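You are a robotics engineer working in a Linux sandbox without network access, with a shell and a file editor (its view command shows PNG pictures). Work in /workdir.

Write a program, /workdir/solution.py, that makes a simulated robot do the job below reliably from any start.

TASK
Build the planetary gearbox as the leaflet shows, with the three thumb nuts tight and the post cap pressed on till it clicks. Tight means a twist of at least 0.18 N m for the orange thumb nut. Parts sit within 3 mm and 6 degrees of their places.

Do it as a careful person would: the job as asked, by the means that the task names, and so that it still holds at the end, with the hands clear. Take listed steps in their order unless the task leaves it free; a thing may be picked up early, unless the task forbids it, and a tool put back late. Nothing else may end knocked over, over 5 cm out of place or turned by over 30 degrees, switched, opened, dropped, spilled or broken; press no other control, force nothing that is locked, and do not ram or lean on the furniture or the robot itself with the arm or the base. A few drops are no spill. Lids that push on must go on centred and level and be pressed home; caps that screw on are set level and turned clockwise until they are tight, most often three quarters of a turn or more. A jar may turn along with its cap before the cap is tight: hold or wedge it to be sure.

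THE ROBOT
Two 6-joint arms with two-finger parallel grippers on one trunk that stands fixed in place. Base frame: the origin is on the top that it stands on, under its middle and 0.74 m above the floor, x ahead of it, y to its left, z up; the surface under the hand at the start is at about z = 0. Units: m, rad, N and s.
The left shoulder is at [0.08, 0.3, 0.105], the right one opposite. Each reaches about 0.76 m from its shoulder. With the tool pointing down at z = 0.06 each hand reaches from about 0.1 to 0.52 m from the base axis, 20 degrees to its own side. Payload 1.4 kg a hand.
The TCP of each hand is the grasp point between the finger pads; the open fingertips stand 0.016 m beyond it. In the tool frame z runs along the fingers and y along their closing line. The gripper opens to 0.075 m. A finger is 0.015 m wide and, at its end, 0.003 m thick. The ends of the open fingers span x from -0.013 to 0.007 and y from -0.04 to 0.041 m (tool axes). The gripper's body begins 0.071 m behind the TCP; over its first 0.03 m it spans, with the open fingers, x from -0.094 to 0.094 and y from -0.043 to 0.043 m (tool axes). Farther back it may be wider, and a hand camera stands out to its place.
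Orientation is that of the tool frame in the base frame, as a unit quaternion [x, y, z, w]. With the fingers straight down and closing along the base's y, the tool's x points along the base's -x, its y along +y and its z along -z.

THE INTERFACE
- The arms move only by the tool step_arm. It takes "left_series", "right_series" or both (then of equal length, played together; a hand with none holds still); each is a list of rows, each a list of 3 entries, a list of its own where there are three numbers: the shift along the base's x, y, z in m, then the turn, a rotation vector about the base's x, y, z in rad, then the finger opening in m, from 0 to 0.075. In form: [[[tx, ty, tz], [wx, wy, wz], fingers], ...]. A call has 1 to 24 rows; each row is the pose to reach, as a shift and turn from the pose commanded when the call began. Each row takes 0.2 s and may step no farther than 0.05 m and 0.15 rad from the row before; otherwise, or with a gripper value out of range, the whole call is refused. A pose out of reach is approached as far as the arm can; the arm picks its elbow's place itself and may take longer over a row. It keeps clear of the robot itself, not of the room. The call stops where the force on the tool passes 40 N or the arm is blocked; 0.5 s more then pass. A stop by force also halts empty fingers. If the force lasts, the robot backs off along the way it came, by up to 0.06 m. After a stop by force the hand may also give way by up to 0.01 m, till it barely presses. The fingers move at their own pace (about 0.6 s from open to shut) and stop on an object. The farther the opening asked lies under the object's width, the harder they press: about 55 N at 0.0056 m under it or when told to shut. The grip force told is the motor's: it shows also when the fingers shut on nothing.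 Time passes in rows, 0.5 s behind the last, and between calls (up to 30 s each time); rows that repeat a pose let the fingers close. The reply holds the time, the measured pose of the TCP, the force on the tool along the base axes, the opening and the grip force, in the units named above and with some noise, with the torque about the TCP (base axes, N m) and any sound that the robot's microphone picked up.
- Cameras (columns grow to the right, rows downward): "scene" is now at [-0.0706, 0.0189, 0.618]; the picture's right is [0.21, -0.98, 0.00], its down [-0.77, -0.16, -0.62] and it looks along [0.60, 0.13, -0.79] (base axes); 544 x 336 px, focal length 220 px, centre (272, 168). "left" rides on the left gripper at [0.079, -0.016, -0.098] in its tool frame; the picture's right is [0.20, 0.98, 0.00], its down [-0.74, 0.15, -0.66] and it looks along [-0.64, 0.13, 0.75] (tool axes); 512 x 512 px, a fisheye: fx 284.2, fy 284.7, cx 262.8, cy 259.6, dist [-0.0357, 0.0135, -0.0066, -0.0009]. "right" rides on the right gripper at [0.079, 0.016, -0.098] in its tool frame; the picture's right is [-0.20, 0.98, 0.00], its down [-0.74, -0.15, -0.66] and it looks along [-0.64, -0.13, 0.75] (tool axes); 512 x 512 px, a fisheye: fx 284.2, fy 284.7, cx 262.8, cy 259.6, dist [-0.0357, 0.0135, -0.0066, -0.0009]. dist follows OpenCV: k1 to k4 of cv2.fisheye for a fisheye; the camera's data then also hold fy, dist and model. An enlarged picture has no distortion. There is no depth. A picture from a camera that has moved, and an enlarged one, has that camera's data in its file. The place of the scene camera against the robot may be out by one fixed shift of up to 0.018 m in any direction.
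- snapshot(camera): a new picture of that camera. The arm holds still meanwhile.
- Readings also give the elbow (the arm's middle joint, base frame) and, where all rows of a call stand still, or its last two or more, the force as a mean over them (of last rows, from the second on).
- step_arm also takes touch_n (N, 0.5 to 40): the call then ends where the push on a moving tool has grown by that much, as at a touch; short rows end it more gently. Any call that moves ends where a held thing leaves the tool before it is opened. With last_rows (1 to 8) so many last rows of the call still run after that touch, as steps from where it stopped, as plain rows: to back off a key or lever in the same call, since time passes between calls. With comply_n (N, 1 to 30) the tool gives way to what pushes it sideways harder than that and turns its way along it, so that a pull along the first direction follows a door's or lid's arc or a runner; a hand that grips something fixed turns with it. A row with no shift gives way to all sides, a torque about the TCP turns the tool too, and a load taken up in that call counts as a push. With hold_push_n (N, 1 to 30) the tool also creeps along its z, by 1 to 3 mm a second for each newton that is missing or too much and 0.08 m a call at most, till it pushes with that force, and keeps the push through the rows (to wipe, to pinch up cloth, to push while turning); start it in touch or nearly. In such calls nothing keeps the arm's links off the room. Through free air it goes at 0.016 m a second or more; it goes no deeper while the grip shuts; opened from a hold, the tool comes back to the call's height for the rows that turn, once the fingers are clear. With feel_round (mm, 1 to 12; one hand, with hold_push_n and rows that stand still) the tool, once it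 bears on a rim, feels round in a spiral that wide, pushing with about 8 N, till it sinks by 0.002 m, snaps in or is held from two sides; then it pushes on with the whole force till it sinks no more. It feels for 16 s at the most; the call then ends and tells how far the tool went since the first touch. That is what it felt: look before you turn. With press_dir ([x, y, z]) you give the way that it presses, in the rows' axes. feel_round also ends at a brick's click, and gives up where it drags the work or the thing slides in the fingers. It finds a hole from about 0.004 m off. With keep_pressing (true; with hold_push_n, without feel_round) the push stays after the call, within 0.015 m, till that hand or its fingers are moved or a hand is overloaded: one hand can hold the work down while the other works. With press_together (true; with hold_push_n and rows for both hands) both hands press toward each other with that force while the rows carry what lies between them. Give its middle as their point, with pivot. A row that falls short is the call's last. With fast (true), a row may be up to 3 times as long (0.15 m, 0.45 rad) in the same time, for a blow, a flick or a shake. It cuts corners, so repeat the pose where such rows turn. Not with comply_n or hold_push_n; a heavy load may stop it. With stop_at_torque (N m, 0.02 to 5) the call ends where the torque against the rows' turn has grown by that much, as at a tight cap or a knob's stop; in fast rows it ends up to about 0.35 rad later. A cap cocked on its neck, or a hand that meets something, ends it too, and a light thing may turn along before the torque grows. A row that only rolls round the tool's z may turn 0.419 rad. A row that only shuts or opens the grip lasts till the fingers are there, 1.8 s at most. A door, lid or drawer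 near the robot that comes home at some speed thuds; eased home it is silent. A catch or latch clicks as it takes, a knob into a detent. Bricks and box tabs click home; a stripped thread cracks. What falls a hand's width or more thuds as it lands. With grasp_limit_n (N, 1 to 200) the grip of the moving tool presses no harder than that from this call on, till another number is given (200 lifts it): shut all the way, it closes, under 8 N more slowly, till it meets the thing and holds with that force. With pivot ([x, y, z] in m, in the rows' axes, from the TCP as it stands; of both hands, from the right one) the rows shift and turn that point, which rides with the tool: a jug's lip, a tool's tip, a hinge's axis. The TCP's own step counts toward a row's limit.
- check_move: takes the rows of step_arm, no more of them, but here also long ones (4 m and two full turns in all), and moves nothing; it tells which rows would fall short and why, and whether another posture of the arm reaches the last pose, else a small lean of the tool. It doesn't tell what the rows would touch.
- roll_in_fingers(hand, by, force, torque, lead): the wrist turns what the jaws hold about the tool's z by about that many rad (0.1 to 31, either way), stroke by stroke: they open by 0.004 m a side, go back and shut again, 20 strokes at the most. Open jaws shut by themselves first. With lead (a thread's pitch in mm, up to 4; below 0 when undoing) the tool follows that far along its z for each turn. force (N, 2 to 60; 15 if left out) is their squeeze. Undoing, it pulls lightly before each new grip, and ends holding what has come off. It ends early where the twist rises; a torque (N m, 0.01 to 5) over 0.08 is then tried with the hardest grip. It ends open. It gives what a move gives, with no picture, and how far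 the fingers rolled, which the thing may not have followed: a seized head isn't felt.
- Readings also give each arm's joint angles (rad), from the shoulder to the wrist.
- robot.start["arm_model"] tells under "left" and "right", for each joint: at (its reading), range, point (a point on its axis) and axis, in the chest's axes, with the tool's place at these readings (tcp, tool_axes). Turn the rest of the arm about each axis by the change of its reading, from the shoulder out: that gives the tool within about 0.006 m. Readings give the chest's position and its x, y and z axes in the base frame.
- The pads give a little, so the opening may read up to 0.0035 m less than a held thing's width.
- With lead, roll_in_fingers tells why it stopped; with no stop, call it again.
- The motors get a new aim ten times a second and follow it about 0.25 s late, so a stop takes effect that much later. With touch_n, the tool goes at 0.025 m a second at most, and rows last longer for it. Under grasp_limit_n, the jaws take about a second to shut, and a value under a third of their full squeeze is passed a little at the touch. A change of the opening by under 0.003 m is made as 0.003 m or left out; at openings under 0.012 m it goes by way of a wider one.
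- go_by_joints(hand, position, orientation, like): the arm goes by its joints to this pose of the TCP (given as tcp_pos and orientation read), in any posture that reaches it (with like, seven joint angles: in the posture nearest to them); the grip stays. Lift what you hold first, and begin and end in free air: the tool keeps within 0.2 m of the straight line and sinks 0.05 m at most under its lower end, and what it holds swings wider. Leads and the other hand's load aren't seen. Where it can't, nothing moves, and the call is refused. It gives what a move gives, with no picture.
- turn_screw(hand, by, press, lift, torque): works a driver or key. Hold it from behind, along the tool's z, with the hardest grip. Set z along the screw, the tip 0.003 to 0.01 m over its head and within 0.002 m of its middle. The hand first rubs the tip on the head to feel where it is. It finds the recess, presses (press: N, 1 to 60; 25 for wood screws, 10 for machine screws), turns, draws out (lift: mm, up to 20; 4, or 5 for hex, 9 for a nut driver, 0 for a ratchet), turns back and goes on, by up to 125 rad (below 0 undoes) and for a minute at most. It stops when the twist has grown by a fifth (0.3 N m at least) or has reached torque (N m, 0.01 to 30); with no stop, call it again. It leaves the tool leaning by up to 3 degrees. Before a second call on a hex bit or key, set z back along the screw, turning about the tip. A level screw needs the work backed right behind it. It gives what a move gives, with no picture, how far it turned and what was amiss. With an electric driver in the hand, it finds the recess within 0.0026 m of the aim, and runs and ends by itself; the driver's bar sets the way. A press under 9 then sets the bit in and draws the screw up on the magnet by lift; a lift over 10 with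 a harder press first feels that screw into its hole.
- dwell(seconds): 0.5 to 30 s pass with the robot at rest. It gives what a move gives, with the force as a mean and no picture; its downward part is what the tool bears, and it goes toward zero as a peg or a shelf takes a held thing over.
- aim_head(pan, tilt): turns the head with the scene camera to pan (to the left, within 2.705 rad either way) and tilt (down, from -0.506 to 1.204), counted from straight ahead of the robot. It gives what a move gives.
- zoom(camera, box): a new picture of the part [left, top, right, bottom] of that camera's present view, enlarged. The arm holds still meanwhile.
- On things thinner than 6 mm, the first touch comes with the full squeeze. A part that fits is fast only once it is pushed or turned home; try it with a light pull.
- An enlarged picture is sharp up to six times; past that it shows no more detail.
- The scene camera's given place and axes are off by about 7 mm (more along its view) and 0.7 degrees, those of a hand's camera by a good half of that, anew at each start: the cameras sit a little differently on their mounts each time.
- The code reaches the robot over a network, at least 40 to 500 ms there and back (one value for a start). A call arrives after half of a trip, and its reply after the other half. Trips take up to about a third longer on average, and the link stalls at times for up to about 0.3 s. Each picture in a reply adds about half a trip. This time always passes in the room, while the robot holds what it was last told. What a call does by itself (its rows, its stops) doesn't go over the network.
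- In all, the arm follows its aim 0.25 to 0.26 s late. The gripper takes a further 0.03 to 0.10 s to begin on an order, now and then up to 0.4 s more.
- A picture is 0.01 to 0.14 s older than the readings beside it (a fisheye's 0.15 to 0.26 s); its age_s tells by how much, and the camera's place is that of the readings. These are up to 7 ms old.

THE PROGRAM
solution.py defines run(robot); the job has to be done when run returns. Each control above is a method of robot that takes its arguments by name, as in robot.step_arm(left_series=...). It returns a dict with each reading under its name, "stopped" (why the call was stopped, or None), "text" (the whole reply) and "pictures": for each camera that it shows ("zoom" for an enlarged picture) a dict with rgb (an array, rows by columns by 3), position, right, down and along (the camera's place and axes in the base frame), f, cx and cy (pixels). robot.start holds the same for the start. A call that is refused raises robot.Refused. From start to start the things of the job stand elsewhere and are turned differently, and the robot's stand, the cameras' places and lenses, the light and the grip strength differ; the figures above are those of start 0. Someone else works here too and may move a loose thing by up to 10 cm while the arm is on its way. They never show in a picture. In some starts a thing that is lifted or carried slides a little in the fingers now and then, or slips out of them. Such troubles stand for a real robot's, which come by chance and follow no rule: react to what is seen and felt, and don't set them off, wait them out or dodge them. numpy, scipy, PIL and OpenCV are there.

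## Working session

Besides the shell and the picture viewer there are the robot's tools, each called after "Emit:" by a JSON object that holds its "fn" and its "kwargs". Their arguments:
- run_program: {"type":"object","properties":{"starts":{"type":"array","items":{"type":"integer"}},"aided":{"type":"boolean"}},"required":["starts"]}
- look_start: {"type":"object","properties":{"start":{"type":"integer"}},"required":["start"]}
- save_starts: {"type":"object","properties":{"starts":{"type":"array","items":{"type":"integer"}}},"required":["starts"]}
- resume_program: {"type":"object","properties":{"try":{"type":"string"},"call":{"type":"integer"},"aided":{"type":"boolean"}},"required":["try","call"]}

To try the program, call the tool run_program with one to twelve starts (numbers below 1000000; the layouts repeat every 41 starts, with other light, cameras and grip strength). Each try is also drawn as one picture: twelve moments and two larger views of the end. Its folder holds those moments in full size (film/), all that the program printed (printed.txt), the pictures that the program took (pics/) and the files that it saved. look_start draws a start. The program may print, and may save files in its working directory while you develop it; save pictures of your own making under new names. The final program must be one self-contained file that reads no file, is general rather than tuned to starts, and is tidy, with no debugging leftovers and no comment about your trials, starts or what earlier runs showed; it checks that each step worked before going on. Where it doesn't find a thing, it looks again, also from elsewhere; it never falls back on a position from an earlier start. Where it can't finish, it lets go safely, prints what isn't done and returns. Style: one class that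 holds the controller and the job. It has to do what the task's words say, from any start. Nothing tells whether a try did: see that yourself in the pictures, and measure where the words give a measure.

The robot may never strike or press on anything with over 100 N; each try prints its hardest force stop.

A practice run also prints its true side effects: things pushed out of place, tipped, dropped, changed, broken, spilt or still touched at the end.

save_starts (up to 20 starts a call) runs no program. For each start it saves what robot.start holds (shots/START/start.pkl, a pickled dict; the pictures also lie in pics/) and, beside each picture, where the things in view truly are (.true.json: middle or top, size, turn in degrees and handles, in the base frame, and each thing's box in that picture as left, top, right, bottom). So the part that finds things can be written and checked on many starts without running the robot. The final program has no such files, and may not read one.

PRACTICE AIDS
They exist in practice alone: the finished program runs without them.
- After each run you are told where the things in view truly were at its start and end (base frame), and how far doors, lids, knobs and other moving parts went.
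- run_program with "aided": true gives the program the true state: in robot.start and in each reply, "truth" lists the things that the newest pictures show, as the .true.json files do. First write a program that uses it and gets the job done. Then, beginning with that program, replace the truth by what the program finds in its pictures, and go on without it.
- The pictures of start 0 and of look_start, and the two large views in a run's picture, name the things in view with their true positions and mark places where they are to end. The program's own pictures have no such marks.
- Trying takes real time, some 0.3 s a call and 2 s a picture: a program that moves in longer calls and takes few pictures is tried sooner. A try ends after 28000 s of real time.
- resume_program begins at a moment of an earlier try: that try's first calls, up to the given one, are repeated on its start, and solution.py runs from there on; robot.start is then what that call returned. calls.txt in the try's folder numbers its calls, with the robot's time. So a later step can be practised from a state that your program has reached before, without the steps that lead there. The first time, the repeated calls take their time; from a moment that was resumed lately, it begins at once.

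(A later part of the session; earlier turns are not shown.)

```bash
cd /workdir; cat src/h_find.py src/i_kinds.py src/p_class.py
```

```text
# ---------------------------------------------------------------- finding parts by their colours
# A colour is the logarithm of red over green, of blue over green and of green, against the mat's; with deviations.

COLOURS = {
    'mat': ((0, 0, -0.1), (0.03, 0.03, 0.35)),
    'wood': ((0.2, -0.24, -0.2), (0.035, 0.055, 0.4)),
    'plain': ((0.1, -0.085, -0.4), (0.035, 0.05, 0.5)),
    'blue': ((-0.28, 0.38, -1.0), (0.12, 0.12, 0.45)),
    'yellow': ((0.27, -0.9, -0.3), (0.07, 0.2, 0.4)),
    'green': ((-0.42, -0.44, -0.5), (0.16, 0.14, 0.45)),
    'orange': ((0.68, -0.65, -0.5), (0.13, 0.2, 0.35)),
    'red': ((0.8, -0.14, -1.1), (0.22, 0.1, 0.45)),
}
LABELS = {name: number for number, name in enumerate([*COLOURS, 'dark'])}


def surroundings(values, size):
    """The median round each cell of a map, over a square of that many cells."""
    coarse = np.uint8(np.clip(values[::2, ::2] * 50 + 128, 0, 255))
    return (cv2.resize(cv2.medianBlur(coarse, int(size / 4) * 2 + 1), values.shape[::-1]) - 127.5) / 50


def colour_labels(shades, cell):
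    """For each cell of a map, the number of its colour. Plain and dark are also judged against the surroundings."""
    red, green, blue = cv2.split(shades)
    labels = np.argmin([sum(((channel - middle) / spread) ** 2 / 2 + float(np.log(spread)) for channel, middle, spread
                            in zip((red - green, blue - green, green), *colour)) for colour in COLOURS.values()], 0)
    paler = red - blue < surroundings(red - blue, 0.07 / cell) - 0.07
    labels[paler & (labels == LABELS['wood'])] = LABELS['plain']
    shade = surroundings(green, 0.07 / cell) - green
    labels[(shade > 0.15) & (red - green > 0.025) & (labels == LABELS['mat'])] = LABELS['plain']
    labels[(shade > np.where(labels == LABELS['plain'], 0.45, 0.7)) & (labels <= LABELS['plain'])] = LABELS['dark']
    return labels


def floor_map(view, tint, centre, half, cell, blockers):
    """The colours of a view, cast onto the table round a centre. What is hidden or out of view is -1."""
    low, steps = np.asarray(centre[:2]) - half, np.arange(int(2 * half / cell)) * cell
    ground = np.stack(np.broadcast_arrays(low[0] + steps[:, None], low[1] + steps, 0.0), -1)
    local = apply(inverse(view.frame), ground)
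    pixels = project(view.picture, local)
    shown = (unit(local)[..., 2] > 0.55) & np.all((pixels >= 0) & (pixels < view.size), -1)
    coarse = ground[::4, ::4]
    free = np.uint8(unhidden(view, coarse.reshape(-1, 3), blockers).reshape(coarse.shape[:2]))
    shown &= cv2.erode(free, np.ones((2, 2)), anchor=(0, 0)).repeat(4, 0).repeat(4, 1)[:len(steps), :len(steps)] > 0
    labels = colour_labels(sample(log_colours(view.picture, 0.8), pixels) - tint.astype(np.float32), cell)
    return SimpleNamespace(low=low, cell=cell, eye=view.frame[:3, 3], labels=np.where(shown, labels, -1))


def shadow_match(floor, signs, kind, frame, reach):
    """Slide a part's outline, as cast onto the table, over the map. Returns how well it fits at best, and where."""
    points = apply(frame, kind.dots)
    cast = floor.eye[:2] + (points[:, :2] - floor.eye[:2]) * floor.eye[2] / (floor.eye[2] - points[:, 2:])
    cells = np.rint((cast - floor.low) / floor.cell).astype(int)
    band, slack = int(np.ceil(4 * MM / floor.cell)), int(reach / floor.cell)
    corner = cells.min(0) - band - 1
    shadow = np.zeros(cells.max(0) - corner + band + 2, np.uint8)
    shadow[tuple((cells - corner).T)] = 1
    shadow = cv2.morphologyEx(shadow, cv2.MORPH_CLOSE, np.ones((3, 3), np.uint8))
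    around = cv2.dilate(shadow, cv2.getStructuringElement(cv2.MORPH_ELLIPSE, (2 * band + 1,) * 2)) - shadow
    template = (0.6 * shadow / shadow.sum() - 0.4 * around / around.sum()).astype(np.float32)
    shift = np.float32([[1, 0, slack - corner[1]], [0, 1, slack - corner[0]]])
    window = cv2.warpAffine(signs, shift, (shadow.shape[1] + 2 * slack, shadow.shape[0] + 2 * slack))
    scores = cv2.matchTemplate(window, template, cv2.TM_CCORR)
    best = np.array(np.unravel_index(np.argmax(scores), scores.shape))
    return scores.max(), pose(np.r_[(best - slack) * floor.cell * (1 - kind.height / 2 / floor.eye[2]), 0]) @ frame


def sightings(floor, kind):
    """Scores and poses of what looks like this kind of part on a map, the best first."""
    own = np.isin(floor.labels, [LABELS[name] for name in kind.colours])
    signs = np.where(floor.labels < 0, 0, 2 * own - 1).astype(np.float32)
    key = np.uint8(own if kind.colours[0] == 'plain' else floor.labels == LABELS[kind.colours[0]])
    key = cv2.morphologyEx(cv2.morphologyEx(key, cv2.MORPH_CLOSE, np.ones((2, 2))), cv2.MORPH_OPEN,
                           np.ones((int(np.ceil(kind.thinnest / floor.cell)),) * 2))
    _, _, stats, centres = cv2.connectedComponentsWithStats(key)
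    areas, found = stats[1:, 4] * floor.cell ** 2 / kind.area, []
    for centre in centres[1:][(areas > 0.15) & (areas < 8)]:
        spot = floor.low + centre[::-1] * floor.cell
        spot += (floor.eye[:2] - spot) * kind.height / 3 / floor.eye[2]
        yaws = np.arange(0, kind.outline_period, 0.2) if kind.outline_period else [0.0]
        score, frame = max((shadow_match(floor, signs, kind, upright(*spot, 0, yaw), 0.01 + 0.5 * kind.radius)
                            for yaw in yaws), key=lambda match: match[0])
        if score < 0.25:
            continue
        yaws = np.linspace(-0.15, 0.15, 7) if kind.outline_period else [0.0]
        found.append(max((shadow_match(floor, signs, kind, frame @ upright(0, 0, 0, yaw), 0.008) for yaw in yaws),
                         key=lambda match: match[0]))
    return sorted(found, key=lambda match: -match[0])


# ---------------------------------------------------------------- the kinds of parts and the leaflet's steps

FULL = 2 * np.pi
AROUND, BOTH_WAYS = np.arange(24) * FULL / 24, (0, np.pi)
GEARS, DRIVERS = ('planet', 'sun'), ('sun', 'crank')
SHOULDER = 0.0117  # The crank may tip over the sun's shoulder until the cap holds it down.
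TILTS = (0.15, 0.0, 0.3, 0.45, 0.6, -0.15, -0.3)
# Name, place on the base, height of the seat and height at which the part meets its pin; in mm.
STEPS = [('bearing', (0, 0), 10, POST_TOP), ('carrier', (0, 0), 19, POST_TOP), ('ring', (0, 0), 10, STUD_TOP),
         *[('planet', pin, 26.5, 19 + PIN_TOP) for pin in PINS], ('sun', (0, 0), 26.5, POST_TOP),
         ('cover', (0, 0), 58, STUD_TOP), *[('nut', stud, 66, STUD_TOP) for stud in STUDS],
         ('crank', (0, 0), 67.5, 76.5), ('cap', (0, 0), 79, POST_TOP)]


def grip_places():
    """For each kind: the spot between the pads, the hand's heading, the width, the fingertips' height and a cost."""
    def round_grips(width, floor):
        return [((0, 0), yaw, width, floor, 0) for yaw in AROUND]

    def across_arms(radius, phase, cost):
        return [(polar(radius, arm), arm + way, 16, 1.3, cost) for arm in THIRDS + phase for way in BOTH_WAYS]

    return {
        'base': [], 'bearing': round_grips(30, 1.5), 'planet': round_grips(18, 15.5), 'sun': round_grips(23, 29),
        'nut': round_grips(25.5, 5.5), 'cap': round_grips(20, 3), 'cover': across_arms(32, 0, 0),
        'carrier': [(polar(-12, arm), arm + np.pi / 2 + way, 52, 1.3, 0) for arm in THIRDS for way in BOTH_WAYS]
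        + across_arms(20, np.pi, 0.8),
        'ring': [(stud, at + way + yaw + np.pi / 2, 16.9, 31.5, 0.8 * abs(yaw)) for stud, at in zip(STUDS, THIRDS)
                 for way in BOTH_WAYS for yaw in np.linspace(-0.75, 0.75, 7)],
        'crank': [((0, 0), yaw + way, 31, 1.5, 0.3 * abs(yaw)) for yaw in np.linspace(-0.6, 0.6, 7) for way in BOTH_WAYS]}


def make_grip(spot, yaw, width, floor, cost, tilt):
    """A grip, with the tool's pose in the part's frame."""
    rotation, pinch = hand_pose((0, 0, 0), yaw, tilt)[:3, :3], np.array([0.5 + 5 * tilt, 0, 12])
    height = floor + 3.5 * np.cos(tilt) + ((7 if tilt > 0 else -4.5) - pinch[0]) * np.sin(tilt)
    return SimpleNamespace(tool=pose((np.r_[spot, height] - rotation @ pinch) * MM, rotation), width=width * MM,
                           cost=cost + 1.5 * abs(tilt - TILTS[0]) + 2 * max(-tilt, 0))


def make_kinds():
    """What is known of each kind of part. Its outline repeats after one turn, and its details after another."""
    plain, third = ['plain', 'dark'], FULL / 3
    looks = {'base': (plain, 20, FULL / 4, FULL), 'bearing': (['red', *plain], 1, 0, 0),
             'carrier': (['yellow', 'plain'], 3, third, third), 'ring': (['blue'], 3, third, third),
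             'planet': (plain, 7, 0, FULL / 12), 'sun': (['red'], 8, 0, FULL / 4), 'cover': (plain, 4, third, third),
             'nut': (['orange'], 4, 0, 0), 'crank': (['green'], 3, FULL, FULL), 'cap': (['dark'], 7, 0, 0)}
    trials = {name: [upright(0, 0, 0, yaw) for yaw in np.linspace(-0.08, 0.08, 9)] for name in ('carrier', 'ring', 'cover', 'crank')}
    trials['base'] = [upright(0, 9 * MM, 0, yaw + less) @ upright(0, -9 * MM)
                      for yaw in AROUND[::6] for less in np.linspace(-0.06, 0.06, 7)]
    for name, count in (('planet', 6), ('sun', 18), ('nut', 5)):
        trials[name] = [upright(0, 0, 0, np.radians(5 * step)) for step in range(count)]
    leans = [upright(SHOULDER, 0) @ pose(rotation=turn((0, lean, 0))) @ upright(-SHOULDER, 0) for lean in (0, 0.1, 0.2, 0.3)]
    kinds, places = {}, grip_places()
    for name, shape in part_shapes().items():
        colours, thinnest, outline_period, period = looks[name]
        model = make_model(*shape)
        kinds[name] = SimpleNamespace(
            name=name, model=model, colours=colours, thinnest=thinnest * MM, outline_period=outline_period,
            period=period, trials=trials.get(name, [np.eye(4)]), dots=thinned(model.skin, 1.4 * MM),
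            area=model.voxels.any(0).sum() * model.cell ** 2, height=model.points[:, 2].max(),
            radius=np.linalg.norm(model.points[:, :2], axis=1).max(), pressed=name in ('bearing', 'cap'),
            standoff=THREAD * (name == 'nut'), wide=name in ('ring', 'cover'), leans=leans if name == 'crank' else leans[:1],
            grips=[make_grip(*place, tilt) for place in places[name] for tilt in TILTS])
    return kinds


def copies(kind, frame):
    """The poses in which a part looks just as it does in this one."""
    yaws = np.arange(0, FULL - 0.01, kind.period) if kind.period else AROUND
    return [frame @ upright(0, 0, 0, yaw) for yaw in yaws]


def copy_like(kind, frame, other):
    """The copy of a pose that is turned most like another pose."""
    yaw = yaw_of(inverse(frame) @ other)
    return frame @ upright(0, 0, 0, yaw - wrapped(yaw, kind.period) if kind.period else yaw)


def raised(frame, height):
    return pose(height * UP) @ frame


def apart(frame, other):
    return np.linalg.norm(frame[:3, 3] - other[:3, 3])


PICK_SLACK, REGRIP_SLACK, RELEASE_SLACK = 0.012, 0.007, 0.005
PICK_LIFT, CLEAR_HEIGHT, RELAY_STRAIN = 0.06, 0.108, 2.0
STROKE_SLACK, NUT_SEAT, THREAD, PITCH, TIGHT_TWIST = 0.014, 0.066, 0.006, 0.001, 0.28
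LIGHT_GRIP, FULL_GRIP, LIGHT_PUSH, FIRM_PUSH, GUARD_ZONE = 15, 200, 9, 33, 0.05


class Setback(Exception):
    """A move or a step did not go as planned."""


class Failure(Exception):
    """The job cannot go on."""


class GearboxBuilder:
    """Measures the arms and the parts, then puts the gearbox together in the leaflet's order."""

    def __init__(self, robot):
        self.robot = robot
        self.arms = {}
        for side in ('left', 'right'):
            nominal = arm_geometry(robot.start, side)
            angles = backward(nominal, read_pose(robot.start, side))
            self.arms[side] = SimpleNamespace(
                side=side, nominal=nominal, shape=corrected(nominal, np.zeros(len(ERROR_DOUBT))), angles=angles,
                aim=angles.copy(), goal=None, ways=np.zeros(6), opening=OPEN, width=OPEN, held=None, tint=None,
                blank=robot.start['pictures'][side])
            self.arms[side].parked_balls = np.concatenate(arm_balls(self.arms[side].shape, PARKED))
        self.gripper, self.kinds = make_gripper(), make_kinds()
        self.plate = make_model([prism(boxed(-40, 40, -105, 105), 0, 12)], cell=2.0, spacing=5)
        self.flange = make_model([rod(60, 0, 30)], cell=2.0, spacing=5)
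        self.other_kit = make_model([prism(boxed(-340, 0, -200, -80), 0, 36), prism(boxed(-340, 0, -400, -200), 0, 100)],
                                    cell=2.0, spacing=20)
        self.random = np.random.default_rng(1)
        self.mat = self.base = self.grid_shift = self.lost_at = self.threaded = None
        self.loose, self.mounted, self.spoilt = [], [], []
        self.clicks = 0

    # ------------------------------------------------------------ moving an arm

    def ask(self, name, **arguments):
        try:
            reply = getattr(self.robot, name)(**arguments)
        except self.robot.Refused as refusal:
            raise Setback('%s was refused: %s' % (name, refusal))
        self.clicks += bool(re.search('heard:.*(click|snap)', reply['text']))
        for side, arm in self.arms.items():
            if side + '_tcp_pos' in reply:
                angles = backward(arm.nominal, read_pose(reply, side))
                arm.angles = arm.angles if angles is None else angles
                arm.width = reply[side + '_width']
        return reply

    def tool(self, arm):
        return true_tool(arm.shape, arm.angles)

    def posture(self, arm, tool):
        angles = angles_for(arm.shape, tool, 0.0)
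        if angles is None:
            raise Setback('a pose is out of reach')
        return angles

    def series(self, arm, aims, opening):
        begin = forward(arm.nominal, arm.aim)
        steps = [difference(forward(arm.nominal, aim), begin).tolist() for aim in aims]
        return {arm.side + '_series': [[step[:3], step[3:], float(opening)] for step in steps]}

    def command(self, arm, aims, **options):
        """Play a series of commanded joint angles. Returns the last reply."""
        for first in range(0, len(aims), 24):
            reply = self.ask('step_arm', **self.series(arm, aims[first:first + 24], arm.opening), **options)
            arm.aim = aims[first:first + 24][-1]
            halted = reply['stopped'] or ('as far as the arm can' in reply['text'] and 'a pose was out of reach')
            if halted:
                arm.aim, arm.goal = arm.angles.copy(), self.tool(arm)
            if arm.held is not None and (arm.width < 0.004 or 'left the tool' in str(halted)):
                name, self.lost_at, arm.held = arm.held.kind.name, apply(self.tool(arm), arm.held.in_hand[:3, 3]), None
                raise Setback('the %s slipped out of the fingers' % name)
            if halted:
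                raise Setback('%s arm: %s' % (arm.side, halted))
        return reply

    def follow(self, arm, path, **options):
        """Run the joints through a series of readings, leading each by its friction."""
        lead, anchor, aims = arm.aim - arm.angles, arm.angles, []
        for angles, onward in zip(path, [*path[1:], path[-1]]):
            way = np.sign(onward - anchor) * (np.abs(onward - anchor) > 0.0004)
            lead = np.where(way == 0, lead, way * np.clip(way * lead, JOINT_PLAY, 1.5 * JOINT_PLAY))
            anchor = np.where(way == 0, anchor, onward)
            aims.append(angles + lead)
        arm.goal, arm.ways = true_tool(arm.shape, path[-1]), np.sign(lead)
        return self.command(arm, aims, **options)

    def paced(self, arm, posture_at, pace=1.0):
        """Readings along a path, a function of 0 to 1, spaced as rows that start and end gently."""
        shares = np.linspace(0, 1, 41)
        tools = [forward(arm.nominal, posture_at(share)) for share in shares]
        steps = np.array([difference(*pair) for pair in zip(tools[1:], tools)])
        lengths = np.maximum(np.linalg.norm(steps[:, :3], axis=1) / 0.04, np.linalg.norm(steps[:, 3:], axis=1) / 0.115)
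        covered = np.r_[0, np.cumsum(lengths / pace + 1e-6)]
        count = int(np.ceil(covered[-1])) + 2
        speeds = np.minimum(np.minimum(np.arange(count) + 1, count - np.arange(count)), 3.0)
        marks = np.r_[0, np.cumsum(speeds)] / speeds.sum() * covered[-1]
        return [posture_at(share) for share in np.interp(marks, covered, shares)]

    def swing(self, arm, *corners):
        """Move the joints evenly from posture to posture, in free air. A lag beyond friction is made up for later."""
        self.follow(arm, self.paced(arm, along_path([arm.angles, *corners])))
        arm.aim = arm.angles + np.clip(arm.aim - arm.angles, -2.2 * JOINT_PLAY, 2.2 * JOINT_PLAY)

    def glide(self, arm, goal, pace=0.25, **options):
        """Move the tool along a straight line."""
        begin = self.tool(arm)
        step = difference(goal, begin)
        return self.follow(arm, self.paced(arm, lambda share: self.posture(arm, nudged(begin, share * step)), pace), **options)

    def creep(self, arm, goal, level=0.0, down=None):
        """One short step that also makes up for a share of the last step's level and vertical miss at the held part."""
        point = np.zeros(3) if arm.held is None else arm.held.in_hand[:3, 3]
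        wide = arm.held is not None and arm.held.kind.wide
        joints, ways = [0, 1, 2, 5][:3 + wide], arm.ways.copy()
        miss = difference(arm.goal @ pose(point), self.tool(arm) @ pose(point))
        miss *= (level, level, level if down is None else down, 0, 0, level)
        miss = np.clip(miss, -MOST_MISS, MOST_MISS)
        step = self.posture(arm, goal) - self.posture(arm, arm.goal)
        step[joints] += np.linalg.solve(jacobian(arm.shape, arm.angles, point)[np.ix_(joints, joints)], miss[joints])
        ways[joints] = np.where(np.abs(step) > 0.0006, np.sign(step), ways)[joints]
        begin = arm.aim + (ways - arm.ways) * 0.4 * JOINT_PLAY
        arm.goal, arm.ways = goal, ways
        count = max(2, int(np.abs(step).max() / 0.012) + 1)
        return self.command(arm, begin + np.outer(np.arange(1, count + 1) / count, step))

    def relax(self, arm):
        """Take all push and twist off the hand."""
        arm.goal = self.tool(arm)
        self.command(arm, [arm.angles])

    def set_fingers(self, arm, opening, force=FULL_GRIP):
        if opening != arm.opening:
            arm.opening = opening
            self.command(arm, [arm.aim], grasp_limit_n=force)

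    def view(self, arm, centre=None, half=0.05):
        """A picture of a hand's camera; with a centre, enlarged to show that much on each side of it."""
        if centre is None:
            picture = self.ask('snapshot', camera=arm.side)['pictures'][arm.side]
        else:
            local = apply(inverse(self.tool(arm) @ arm.shape.camera), centre)
            picture = self.ask('zoom', camera=arm.side, box=zoom_box(arm.blank, local, half))['pictures']['zoom']
        arm.angles = backward(arm.nominal, camera_pose(picture) @ inverse(arm.nominal.camera))
        return make_view(picture, self.tool(arm) @ arm.shape.camera)

    def rest(self):
        """Wait until the pictures show the arm standing still."""
        self.ask('dwell', seconds=0.5)
```

```bash
cd /workdir; cat src/q_travel.py src/r_look.py src/s_plan.py
```

```text
    # ------------------------------------------------------------ keeping clear

    def other_arm(self, arm):
        return self.arms['left' if arm.side == 'right' else 'right']

    def ready_arms(self):
        return [arm for arm in self.arms.values() if arm.tint is not None]

    def bodies(self, without=None):
        """Models and poses of the known things on the table."""
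        parts = self.loose + ([] if self.base is None else [self.base, *self.mounted, self.threaded])
        return [(part.kind.model, part.pose) for part in parts if part is not None and part is not without]

    def gaps(self, arm, angles, load=np.zeros((0, 4))):
        """About how far an arm in a posture is from the leaflet and the wall, and from the robot's own body."""
        upper, fore, hand = arm_balls(arm.shape, angles)
        hand = np.r_[hand, load]
        moving = np.r_[upper[-3:], fore, hand]
        x, y, z, radius = moving.T
        leaflet = (self.mat.far - x) * 0.94 + z * 0.34 - 0.7 * radius
        wall = self.mat.left + 0.105 - y - radius
        pole = np.hypot(x, y) - radius - np.interp(z, (0.03, 0.12), (0.06, 0.02))
        own = min(pole.min(), ball_gap(hand, upper), ball_gap(moving, self.other_arm(arm).parked_balls))
        return min(leaflet.min(), wall.min()), own

    def barred(self, arm, postures, opening):
        """Which of a series of postures the robot would not go to, while the other arm parks."""
        other = self.other_arm(arm)
        parking = other.aim + np.outer(np.minimum(np.arange(1, len(postures) + 1) / 4, 1), PARKED - other.aim)
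        reply = self.ask('check_move', **self.series(arm, postures, opening), **self.series(other, parking, OPEN))
        rows = re.findall(r'\d+', reply.get(arm.side + ' hand would fall short', '').split('(')[0])
        return np.isin(np.arange(len(postures)) + 1, np.array(rows, int))

    def travel(self, arm, goal):
        """Go to a posture by a way that keeps clear of everything."""
        if goal is not PARKED:
            self.park(self.other_arm(arm))
        points, load = hand_points(self.gripper, arm.width)[::3], np.zeros((0, 3))
        if arm.held is not None:
            load = thinned(apply(arm.held.in_hand, arm.held.kind.model.skin), 6 * MM)
            points, load = np.r_[points, load], thinned(load, 25 * MM)
        land = relief(self.bodies() + self.fixtures(), (0.25, 0.15), 0.7, 4 * MM)

        def gaps(angles):
            tool = true_tool(arm.shape, angles)
            lowered = apply(tool, points) - 0.012 * UP
            balls = np.c_[apply(tool, load), np.full(len(load), 0.01)]
            return np.array([room_in(land, lowered), lowered[:, 2].min() + 0.01, *self.gaps(arm, angles, balls)])

        needed = np.minimum(np.minimum(gaps(arm.angles), gaps(goal)) - 0.002, 0.02)
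        best = (-0.02, None)
        for way in self.ways(arm, goal):
            postures = list(map(along_path([arm.angles, *way, goal]), np.linspace(0.02, 0.98, 40)))
            least = np.min([gaps(angles) for angles in postures], 0)
            margin = np.min(least - needed)
            if margin > best[0] and not (least[3] < GUARD_ZONE and self.barred(arm, postures[1::2], arm.opening).any()):
                best = (margin, way)
            if best[0] >= 0:
                break
        if best[1] is None:
            raise Setback('there is no free way for the %s arm' % arm.side)
        self.swing(arm, *best[1], goal)

    def parked(self, arm):
        return np.abs(arm.angles - PARKED).max() < 0.1

    def park(self, arm):
        if not self.parked(arm):
            self.travel(arm, PARKED)

    def ways(self, arm, goal):
        """Lists of postures to go through, the shorter detours first."""
        yield []
        ends = [arm.angles, goal]
        wrists = [wrist_place(arm.shape, angles) for angles in ends]
        for height, nearest, farthest in ((0.3, 0, 1), (0.33, 0.2, 0.33), (0.38, 0.2, 0.26), (0.42, 0.12, 0.16)):
            lifted = [with_wrist_at(arm.shape, angles, np.clip(out, nearest, farthest), np.clip(z, height, 0.42))
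                      for angles, (out, z) in zip(ends, wrists)]
            if all(angles is not None for angles in lifted):
                yield from (lifted[:1], lifted[1:], [(lifted[0] + lifted[1]) / 2], lifted)

    def fixtures(self):
        """The plates under the arms and the pole, and the room that the other kit takes, as bodies."""
        plates = [(self.plate, upright(*arm.shape.foot[:2])) for arm in self.arms.values()]
        return plates + [(self.flange, np.eye(4)), (self.other_kit, upright(self.mat.far, self.mat.right))]

    # ------------------------------------------------------------ measuring the mat and the arms

    def find_mat(self):
        """Fold the arms away, turn the head to the mat and take its edges, on the safe side."""
        for arm in self.arms.values():
            out, height = wrist_place(arm.shape, arm.angles)
            lifted = with_wrist_at(arm.shape, arm.angles, out - 0.08, height + 0.04)
            self.swing(arm, *([] if lifted is None else [lifted]), np.r_[arm.angles[0], -0.6, 1.6, 1.2, 0, 0], PARKED)
        for pan, tilt in ((0.4, 1.05), (0.1, 0.95), (0.7, 1.0)):
            self.ask('aim_head', pan=pan, tilt=tilt)
            picture = self.ask('snapshot', camera='scene')['pictures']['scene']
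            tint = mat_tint(picture, camera_pose(picture))
            self.mat = None if tint is None else mat_edges([make_view(picture, camera_pose(picture))], tint)
            if self.mat is not None:
                self.mat.far, self.mat.left = self.mat.far - 0.03, self.mat.left - 0.02
                return
        raise Setback('the cutting mat is not to be seen')

    def lookouts(self, arm, spots, farthest, count=1500):
        """Free postures high over the table, and for each which of the spots its camera shows well."""
        postures, shown = [], []
        for _ in range(count):
            heading, out = self.random.uniform(-1.9, 1.9), self.random.uniform(0.19, 0.47)
            position = np.r_[arm.shape.foot[:2] + polar(out, heading), self.random.uniform(0.155, 0.2)]
            tool = hand_pose(position, heading + self.random.uniform(-1.8, 1.8), self.random.uniform(-0.1, 0.5))
            tool = nudged(tool, np.r_[0, 0, 0, self.random.normal(0, 0.1, 3)])
            angles = angles_for(arm.shape, tool, 0.08)
            if angles is None or position[1] < self.mat.right - 0.03:
                continue
            seen = in_clear_view(apply(inverse(tool @ arm.shape.camera), spots), farthest)
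            if seen.any() and min(self.gaps(arm, angles)) > 0.03:
                postures.append(angles)
                shown.append(seen)
        return np.reshape(postures, (-1, 6)), np.reshape(shown, (-1, len(spots)))

    def measuring_postures(self, arm, count):
        """A tour of unlike postures from which the hand's camera sees the mat well."""
        mat = self.mat
        postures, shown = self.lookouts(arm, table_spots(mat.near + 0.03, mat.far, mat.right + 0.03, mat.left), 0.4, 2000)
        postures, chosen = postures[shown.sum(1) >= 20], [USUAL_ANGLES]
        for _ in range(min(count, len(postures))):
            novelty = np.linalg.norm((postures[:, None] - chosen) * (1.5, 1, 1, 1, 1.5, 0.6), axis=2).min(1)
            chosen.append(postures[np.argmax(novelty)])
        tour, chosen = [arm.angles], chosen[1:]
        while chosen:
            tour.append(chosen.pop(np.argmin(np.linalg.norm((np.array(chosen) - tour[-1]) * JOINT_WEIGHT, axis=1))))
        return tour[1:]

    def calibrate(self, arm):
        """Learn from pictures of the grid how an arm and its camera truly stand."""
        span, errors, taken = (self.mat.right + 0.03, self.mat.left + 0.07), np.zeros(len(ERROR_DOUBT)), []
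        for _ in range(3):
            for angles in self.measuring_postures(arm, 12):
                with suppress(Setback):
                    self.travel(arm, angles)
                    self.rest()
                    taken.append(SimpleNamespace(picture=self.view(arm).picture, angles=arm.angles, seen=None))
            for askew in (True, False):
                for shot in taken:
                    if shot.seen is None:
                        shape = corrected(arm.nominal, errors)
                        shot.seen = camera_by_grid(shot.picture, true_tool(shape, shot.angles) @ shape.camera, span, askew)
                pairs = [(shot.angles, shot.seen) for shot in taken if shot.seen is not None]
                if pairs:
                    errors, miss = fit_errors(arm.nominal, pairs, errors)
            if len(pairs) >= 9 and miss < 1.2:
                break
        else:
            raise Setback('the %s arm could not be measured against the mat' % arm.side)
        if self.grid_shift is None:
            self.grid_shift = errors[12:14].copy()
        errors[12:14] = wrapped(errors[12:14] - self.grid_shift, GRID_PITCH * GRID_BOLD)
        arm.shape = corrected(arm.nominal, errors)
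        views = [make_view(shot.picture, true_tool(arm.shape, shot.angles) @ arm.shape.camera) for shot in taken]
        arm.tint = np.median([tint for tint in (mat_tint(view.picture, view.frame) for view in views) if tint is not None], 0)
        if arm.side == 'left':
            self.mat = mat_edges(views, arm.tint) or self.mat

    # ------------------------------------------------------------ finding the parts

    def fingers(self, arm):
        """The fingers as bodies that block the camera's view."""
        return [(model, self.tool(arm) @ pose((0, side * arm.width / 2, 0)))
                for model, side in zip(self.gripper.blockers, (1, -1))]

    def blockers(self, arm, without=None):
        """All that is known to block a hand camera's view."""
        held = [] if arm.held in (None, without) else [(arm.held.kind.model, self.tool(arm) @ arm.held.in_hand)]
        return self.fingers(arm) + held + self.bodies(without)

    def examine(self, arm, kind, guess, part=None):
        """Look closely where a part is thought to stand. Returns its pose, or None if it is not there."""
        view = self.view(arm, apply(guess, kind.height / 2 * UP), max(0.05, kind.radius + 0.02))
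        others = self.blockers(arm, part)
        floor = floor_map(view, arm.tint, guess[:3, 3], kind.radius + 0.07, 1.2 * MM, others)
        found = [frame for score, frame in sightings(floor, kind) if score > 0.3 and apart(frame, guess) < 0.03]
        fits = [(None, 0.0)]
        for start, needed in [(frame, 0.35) for frame in found[:1]] + [(guess, 0.42)] * (part is not None):
            score, frame = slide(view, kind.model, [start @ trial for trial in kind.trials], others, 0.009)
            frame, confirmed = fit_pose([view], kind.model, frame, (0.01, 0.01, 0, 0, 0, 0.2), others, (7, 4, 3, 2, 2))
            self.note('examine', kind.name, view, frame, confirmed, others, score, needed)
            fits.append((frame, confirmed * (confirmed > needed)))
            if confirmed > 0.55:
                break
        return max(fits, key=lambda fit: fit[1])[0]

    def lacking(self, kind):
        """How many parts of a kind are not accounted for."""
        known = [self.base, *self.mounted, self.threaded, *self.loose, *[arm.held for arm in self.arms.values()]]
        return max(1, [step[0] for step in STEPS].count(kind.name)) - sum(part is not None and part.kind is kind for part in known)

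    def look_round(self, arm, centre, half):
        """Note the parts round a spot that are not known to stand there."""
        floor = floor_map(self.view(arm), arm.tint, centre, half, 1.5 * MM, self.blockers(arm) + self.fixtures())
        kinds = [kind for kind in self.kinds.values() if self.lacking(kind) > 0 or any(part.kind is kind for part in self.loose)]
        guesses = [(score, guess, kind) for kind in kinds for score, guess in sightings(floor, kind)
                   if score > (0.35 if self.lacking(kind) > 0 else 0.55) and -0.12 < guess[0, 3] < self.mat.far + 0.05
                   and guess[1, 3] < self.mat.left + 0.1]
        for _, guess, kind in sorted(guesses, key=lambda entry: -entry[0] - 3 * entry[2].radius):
            middle = apply(guess, kind.dots.mean(0) * (1, 1, 0))
            if room_in(relief(self.bodies(), middle, 0.02, 2 * MM), middle[None]) < 0.006:
                continue
            frame = self.examine(arm, kind, guess)
            if frame is None:
                continue
            part = SimpleNamespace(kind=kind, pose=frame, seat=None, in_hand=None)
            if kind.name == 'base':
                self.base = part
                self.move_base(frame)
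                continue
            if self.lacking(kind) <= 0:
                for other in [other for other in self.loose if other.kind is kind and apart(other.pose, frame) < 0.13]:
                    self.confirm(arm, other)
            self.loose.append(part)

    def confirm(self, arm, part):
        """Measure a loose part anew, and forget it if it is gone. Tells whether it is there."""
        frame = self.examine(arm, part.kind, part.pose, part)
        if frame is None:
            self.forget(part)
        else:
            part.pose = copy_like(part.kind, frame, part.pose)
        return frame is not None

    def forget(self, part):
        self.loose, self.lost_at = [other for other in self.loose if other is not part], part.pose[:3, 3]

    def move_base(self, frame):
        self.base.pose = frame
        for part in self.mounted + [self.threaded] * (self.threaded is not None):
            part.pose = frame @ part.seat

    def search(self, done, near=None):
        """Look over the table from ever new places, first round a spot if one is given, until done() holds."""
        mat = self.mat
        spots = table_spots(-0.05, mat.far + 0.04, mat.right - 0.07, mat.left + 0.09)
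        worth = np.where(spots[:, 0] > 0.08, 1.0, 0.3)
        if near is not None:
            worth = worth * (1 + 30 * np.exp(-np.sum((spots - near)[:, :2] ** 2, 1) / 0.1 ** 2))
        for side, farthest in (('left', 0.38), ('left', 0.42), ('right', 0.38), ('left', 0.32)):
            arm, unseen = self.arms[side], worth.copy()
            if done() or (side == 'right' and mat.right > -0.1):
                continue
            self.prepare(arm)
            postures, shown = self.lookouts(arm, spots, farthest)
            while not done() and len(postures) and (shown @ unseen).max() > 0.5:
                best = np.argmax(shown @ unseen)
                unseen[shown[best]] = 0
                with suppress(Setback):
                    self.travel(arm, postures[best])
                    self.rest()
                    self.look_round(arm, spots[shown[best]].mean(0), 0.27)
        return done()

    def prepare(self, arm):
        """Measure an arm before it is first used."""
        if arm.tint is None:
            self.calibrate(arm)

    # ------------------------------------------------------------ choosing grips

    def strain(self, arm, tool, opening, land, lift, least):
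        """How awkward it is to bring the opened hand straight down by lift to a pose; infinite if it cannot be done."""
        postures = [angles_for(arm.shape, raised(tool, height), 0.05) for height in (0, lift)]
        if postures[0] is None or postures[1] is None:
            return np.inf
        room = room_in(land, apply(tool, hand_points(self.gripper, opening)))
        if room < least:
            return np.inf
        outer, own = np.min([self.gaps(arm, angles) for angles in postures], 0)
        if outer < 0.004 or own < -0.025:
            return np.inf
        joints = min(joint_room(arm.shape, angles) for angles in postures)
        tried = sum(np.linalg.norm(difference(tool, other) * (40, 40, 40, 3, 3, 3)) < 1 for other in self.spoilt)
        shortfalls = np.clip([1 - room / (least + 3 * MM), 1 - outer / 0.035, 0.5 - own / 0.07, 1 - joints / 0.2], 0, 1)
        strain = 2.5 * np.sum(shortfalls ** 2) + 0.15 * abs(postures[0][5]) + 0.4 * abs(postures[0][4]) + 2 * tried
        return strain + (self.guard_strain(arm, tool, postures[1], opening) if own < GUARD_ZONE else 0)

    def guard_strain(self, arm, tool, above, opening):
        """Ask whether the robot lets the hand come down to a pose near its body, and with how much play."""
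        shifts = [np.r_[polar(play, way), -play / 2, 0, 0, 0] for play in (3 * MM, 7 * MM) for way in AROUND[::4]]
        around = [angles_for(arm.shape, nudged(tool, shift), 0.0) for shift in shifts]
        outside = with_wrist_at(arm.shape, above, max(0.26, wrist_place(arm.shape, above)[0]), 0.33)
        if outside is None or any(angles is None for angles in around):
            return np.inf
        barred = self.barred(arm, [*np.linspace(arm.aim, outside, 6)[1:], above, *around], opening)
        return np.inf if barred[5:12].any() else 1.5 * barred[12:].any()

    def pick_strains(self, arm, part, frame, wanted=None):
        """The strain of each grip on a part that stands in this pose."""
        land = relief(self.bodies(part) + self.fixtures() + [(part.kind.model, frame)], frame[:3, 3], 0.2, MM)
        return np.array([np.inf if wanted is not None and not wanted[number] else
                         self.strain(arm, frame @ grip.tool, grip.width + PICK_SLACK, land, PICK_LIFT, 2.5 * MM) + grip.cost
                         for number, grip in enumerate(part.kind.grips)])

    def seat_strains(self, arm, kind, seats):
        """The strain of each grip (rows) at some copies of a seat (columns)."""
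        land, known = relief(self.bodies(self.threaded), seats[0][:3, 3], 0.2, MM), {}
        strains = np.zeros((len(kind.grips), len(seats)))
        for column, frame in enumerate(seats):
            for row, grip in enumerate(kind.grips):
                tool = frame @ grip.tool
                key = tuple(np.rint(tool[:3].ravel() * 2000).astype(int))
                if key not in known:
                    known[key] = self.strain(arm, tool, grip.width + RELEASE_SLACK, land, CLEAR_HEIGHT - frame[2, 3], MM)
                strains[row, column] = known[key]
        return strains

    def plan_move(self, part, seat):
        """An arm, a grip and a goal for a part: its seat, or a free spot from where it can be taken to its seat."""
        kind, options = part.kind, []
        picks = {side: self.pick_strains(arm, part, part.pose) for side, arm in self.arms.items()}
        seats = {side: self.seat_strains(arm, kind, copies(kind, seat)) for side, arm in self.arms.items()}
        hurdle = {side: 1.5 * (arm.tint is None) + 0.3 * (side == 'right') for side, arm in self.arms.items()}
        for side, arm in self.arms.items():
            strains = picks[side][:, None] + seats[side]
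            row, column = np.unravel_index(np.argmin(strains), strains.shape)
            options.append((strains[row, column] + hurdle[side], arm, kind.grips[row], copies(kind, seat)[column]))
        if min(option[0] for option in options) > RELAY_STRAIN + 1.5:
            for frame in self.free_spots(part):
                onward = min((self.pick_strains(arm, part, frame, seats[side].min(1) < np.inf) + seats[side].min(1)).min()
                             + hurdle[side] for side, arm in self.arms.items())
                for side, arm in self.arms.items() if onward < np.inf else ():
                    strains = picks[side] + self.pick_strains(arm, part, frame, picks[side] < np.inf)
                    options.append((0.6 * strains.min() + hurdle[side] + onward + RELAY_STRAIN, arm,
                                    kind.grips[np.argmin(strains)], frame))
        strain, arm, grip, goal = min(options, key=lambda option: option[0])
        self.note('plan', kind.name, arm.side, strain, goal)
        if strain == np.inf:
            raise Setback('no hand can take the %s to its place' % kind.name)
        return arm, grip, goal

    def free_spots(self, part, count=16):
        """Some poses on the mat in which a part stands clear of all else."""
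        mat, land = self.mat, relief(self.bodies(part) + self.fixtures(), (0.3, 0.15), 0.6, 3 * MM)
        frames = [upright(self.random.uniform(max(mat.near - 0.03, 0.15), mat.far - 0.06),
                          self.random.uniform(mat.right + 0.04, mat.left - 0.06), 0, self.random.uniform(0, FULL))
                  for _ in range(600)]
        rooms = [min(room_in(land, apply(frame, part.kind.dots[::9]) * (1, 1, 0)), 0.03) for frame in frames]
        merits = [room - 0.04 * abs(apart(frame, self.base.pose) - 0.16) - 0.03 * apart(frame, part.pose)
                  for room, frame in zip(rooms, frames)]
        return [frames[number] for number in np.argsort(merits)[::-1][:4 * count:4] if rooms[number] > 0.008]
```

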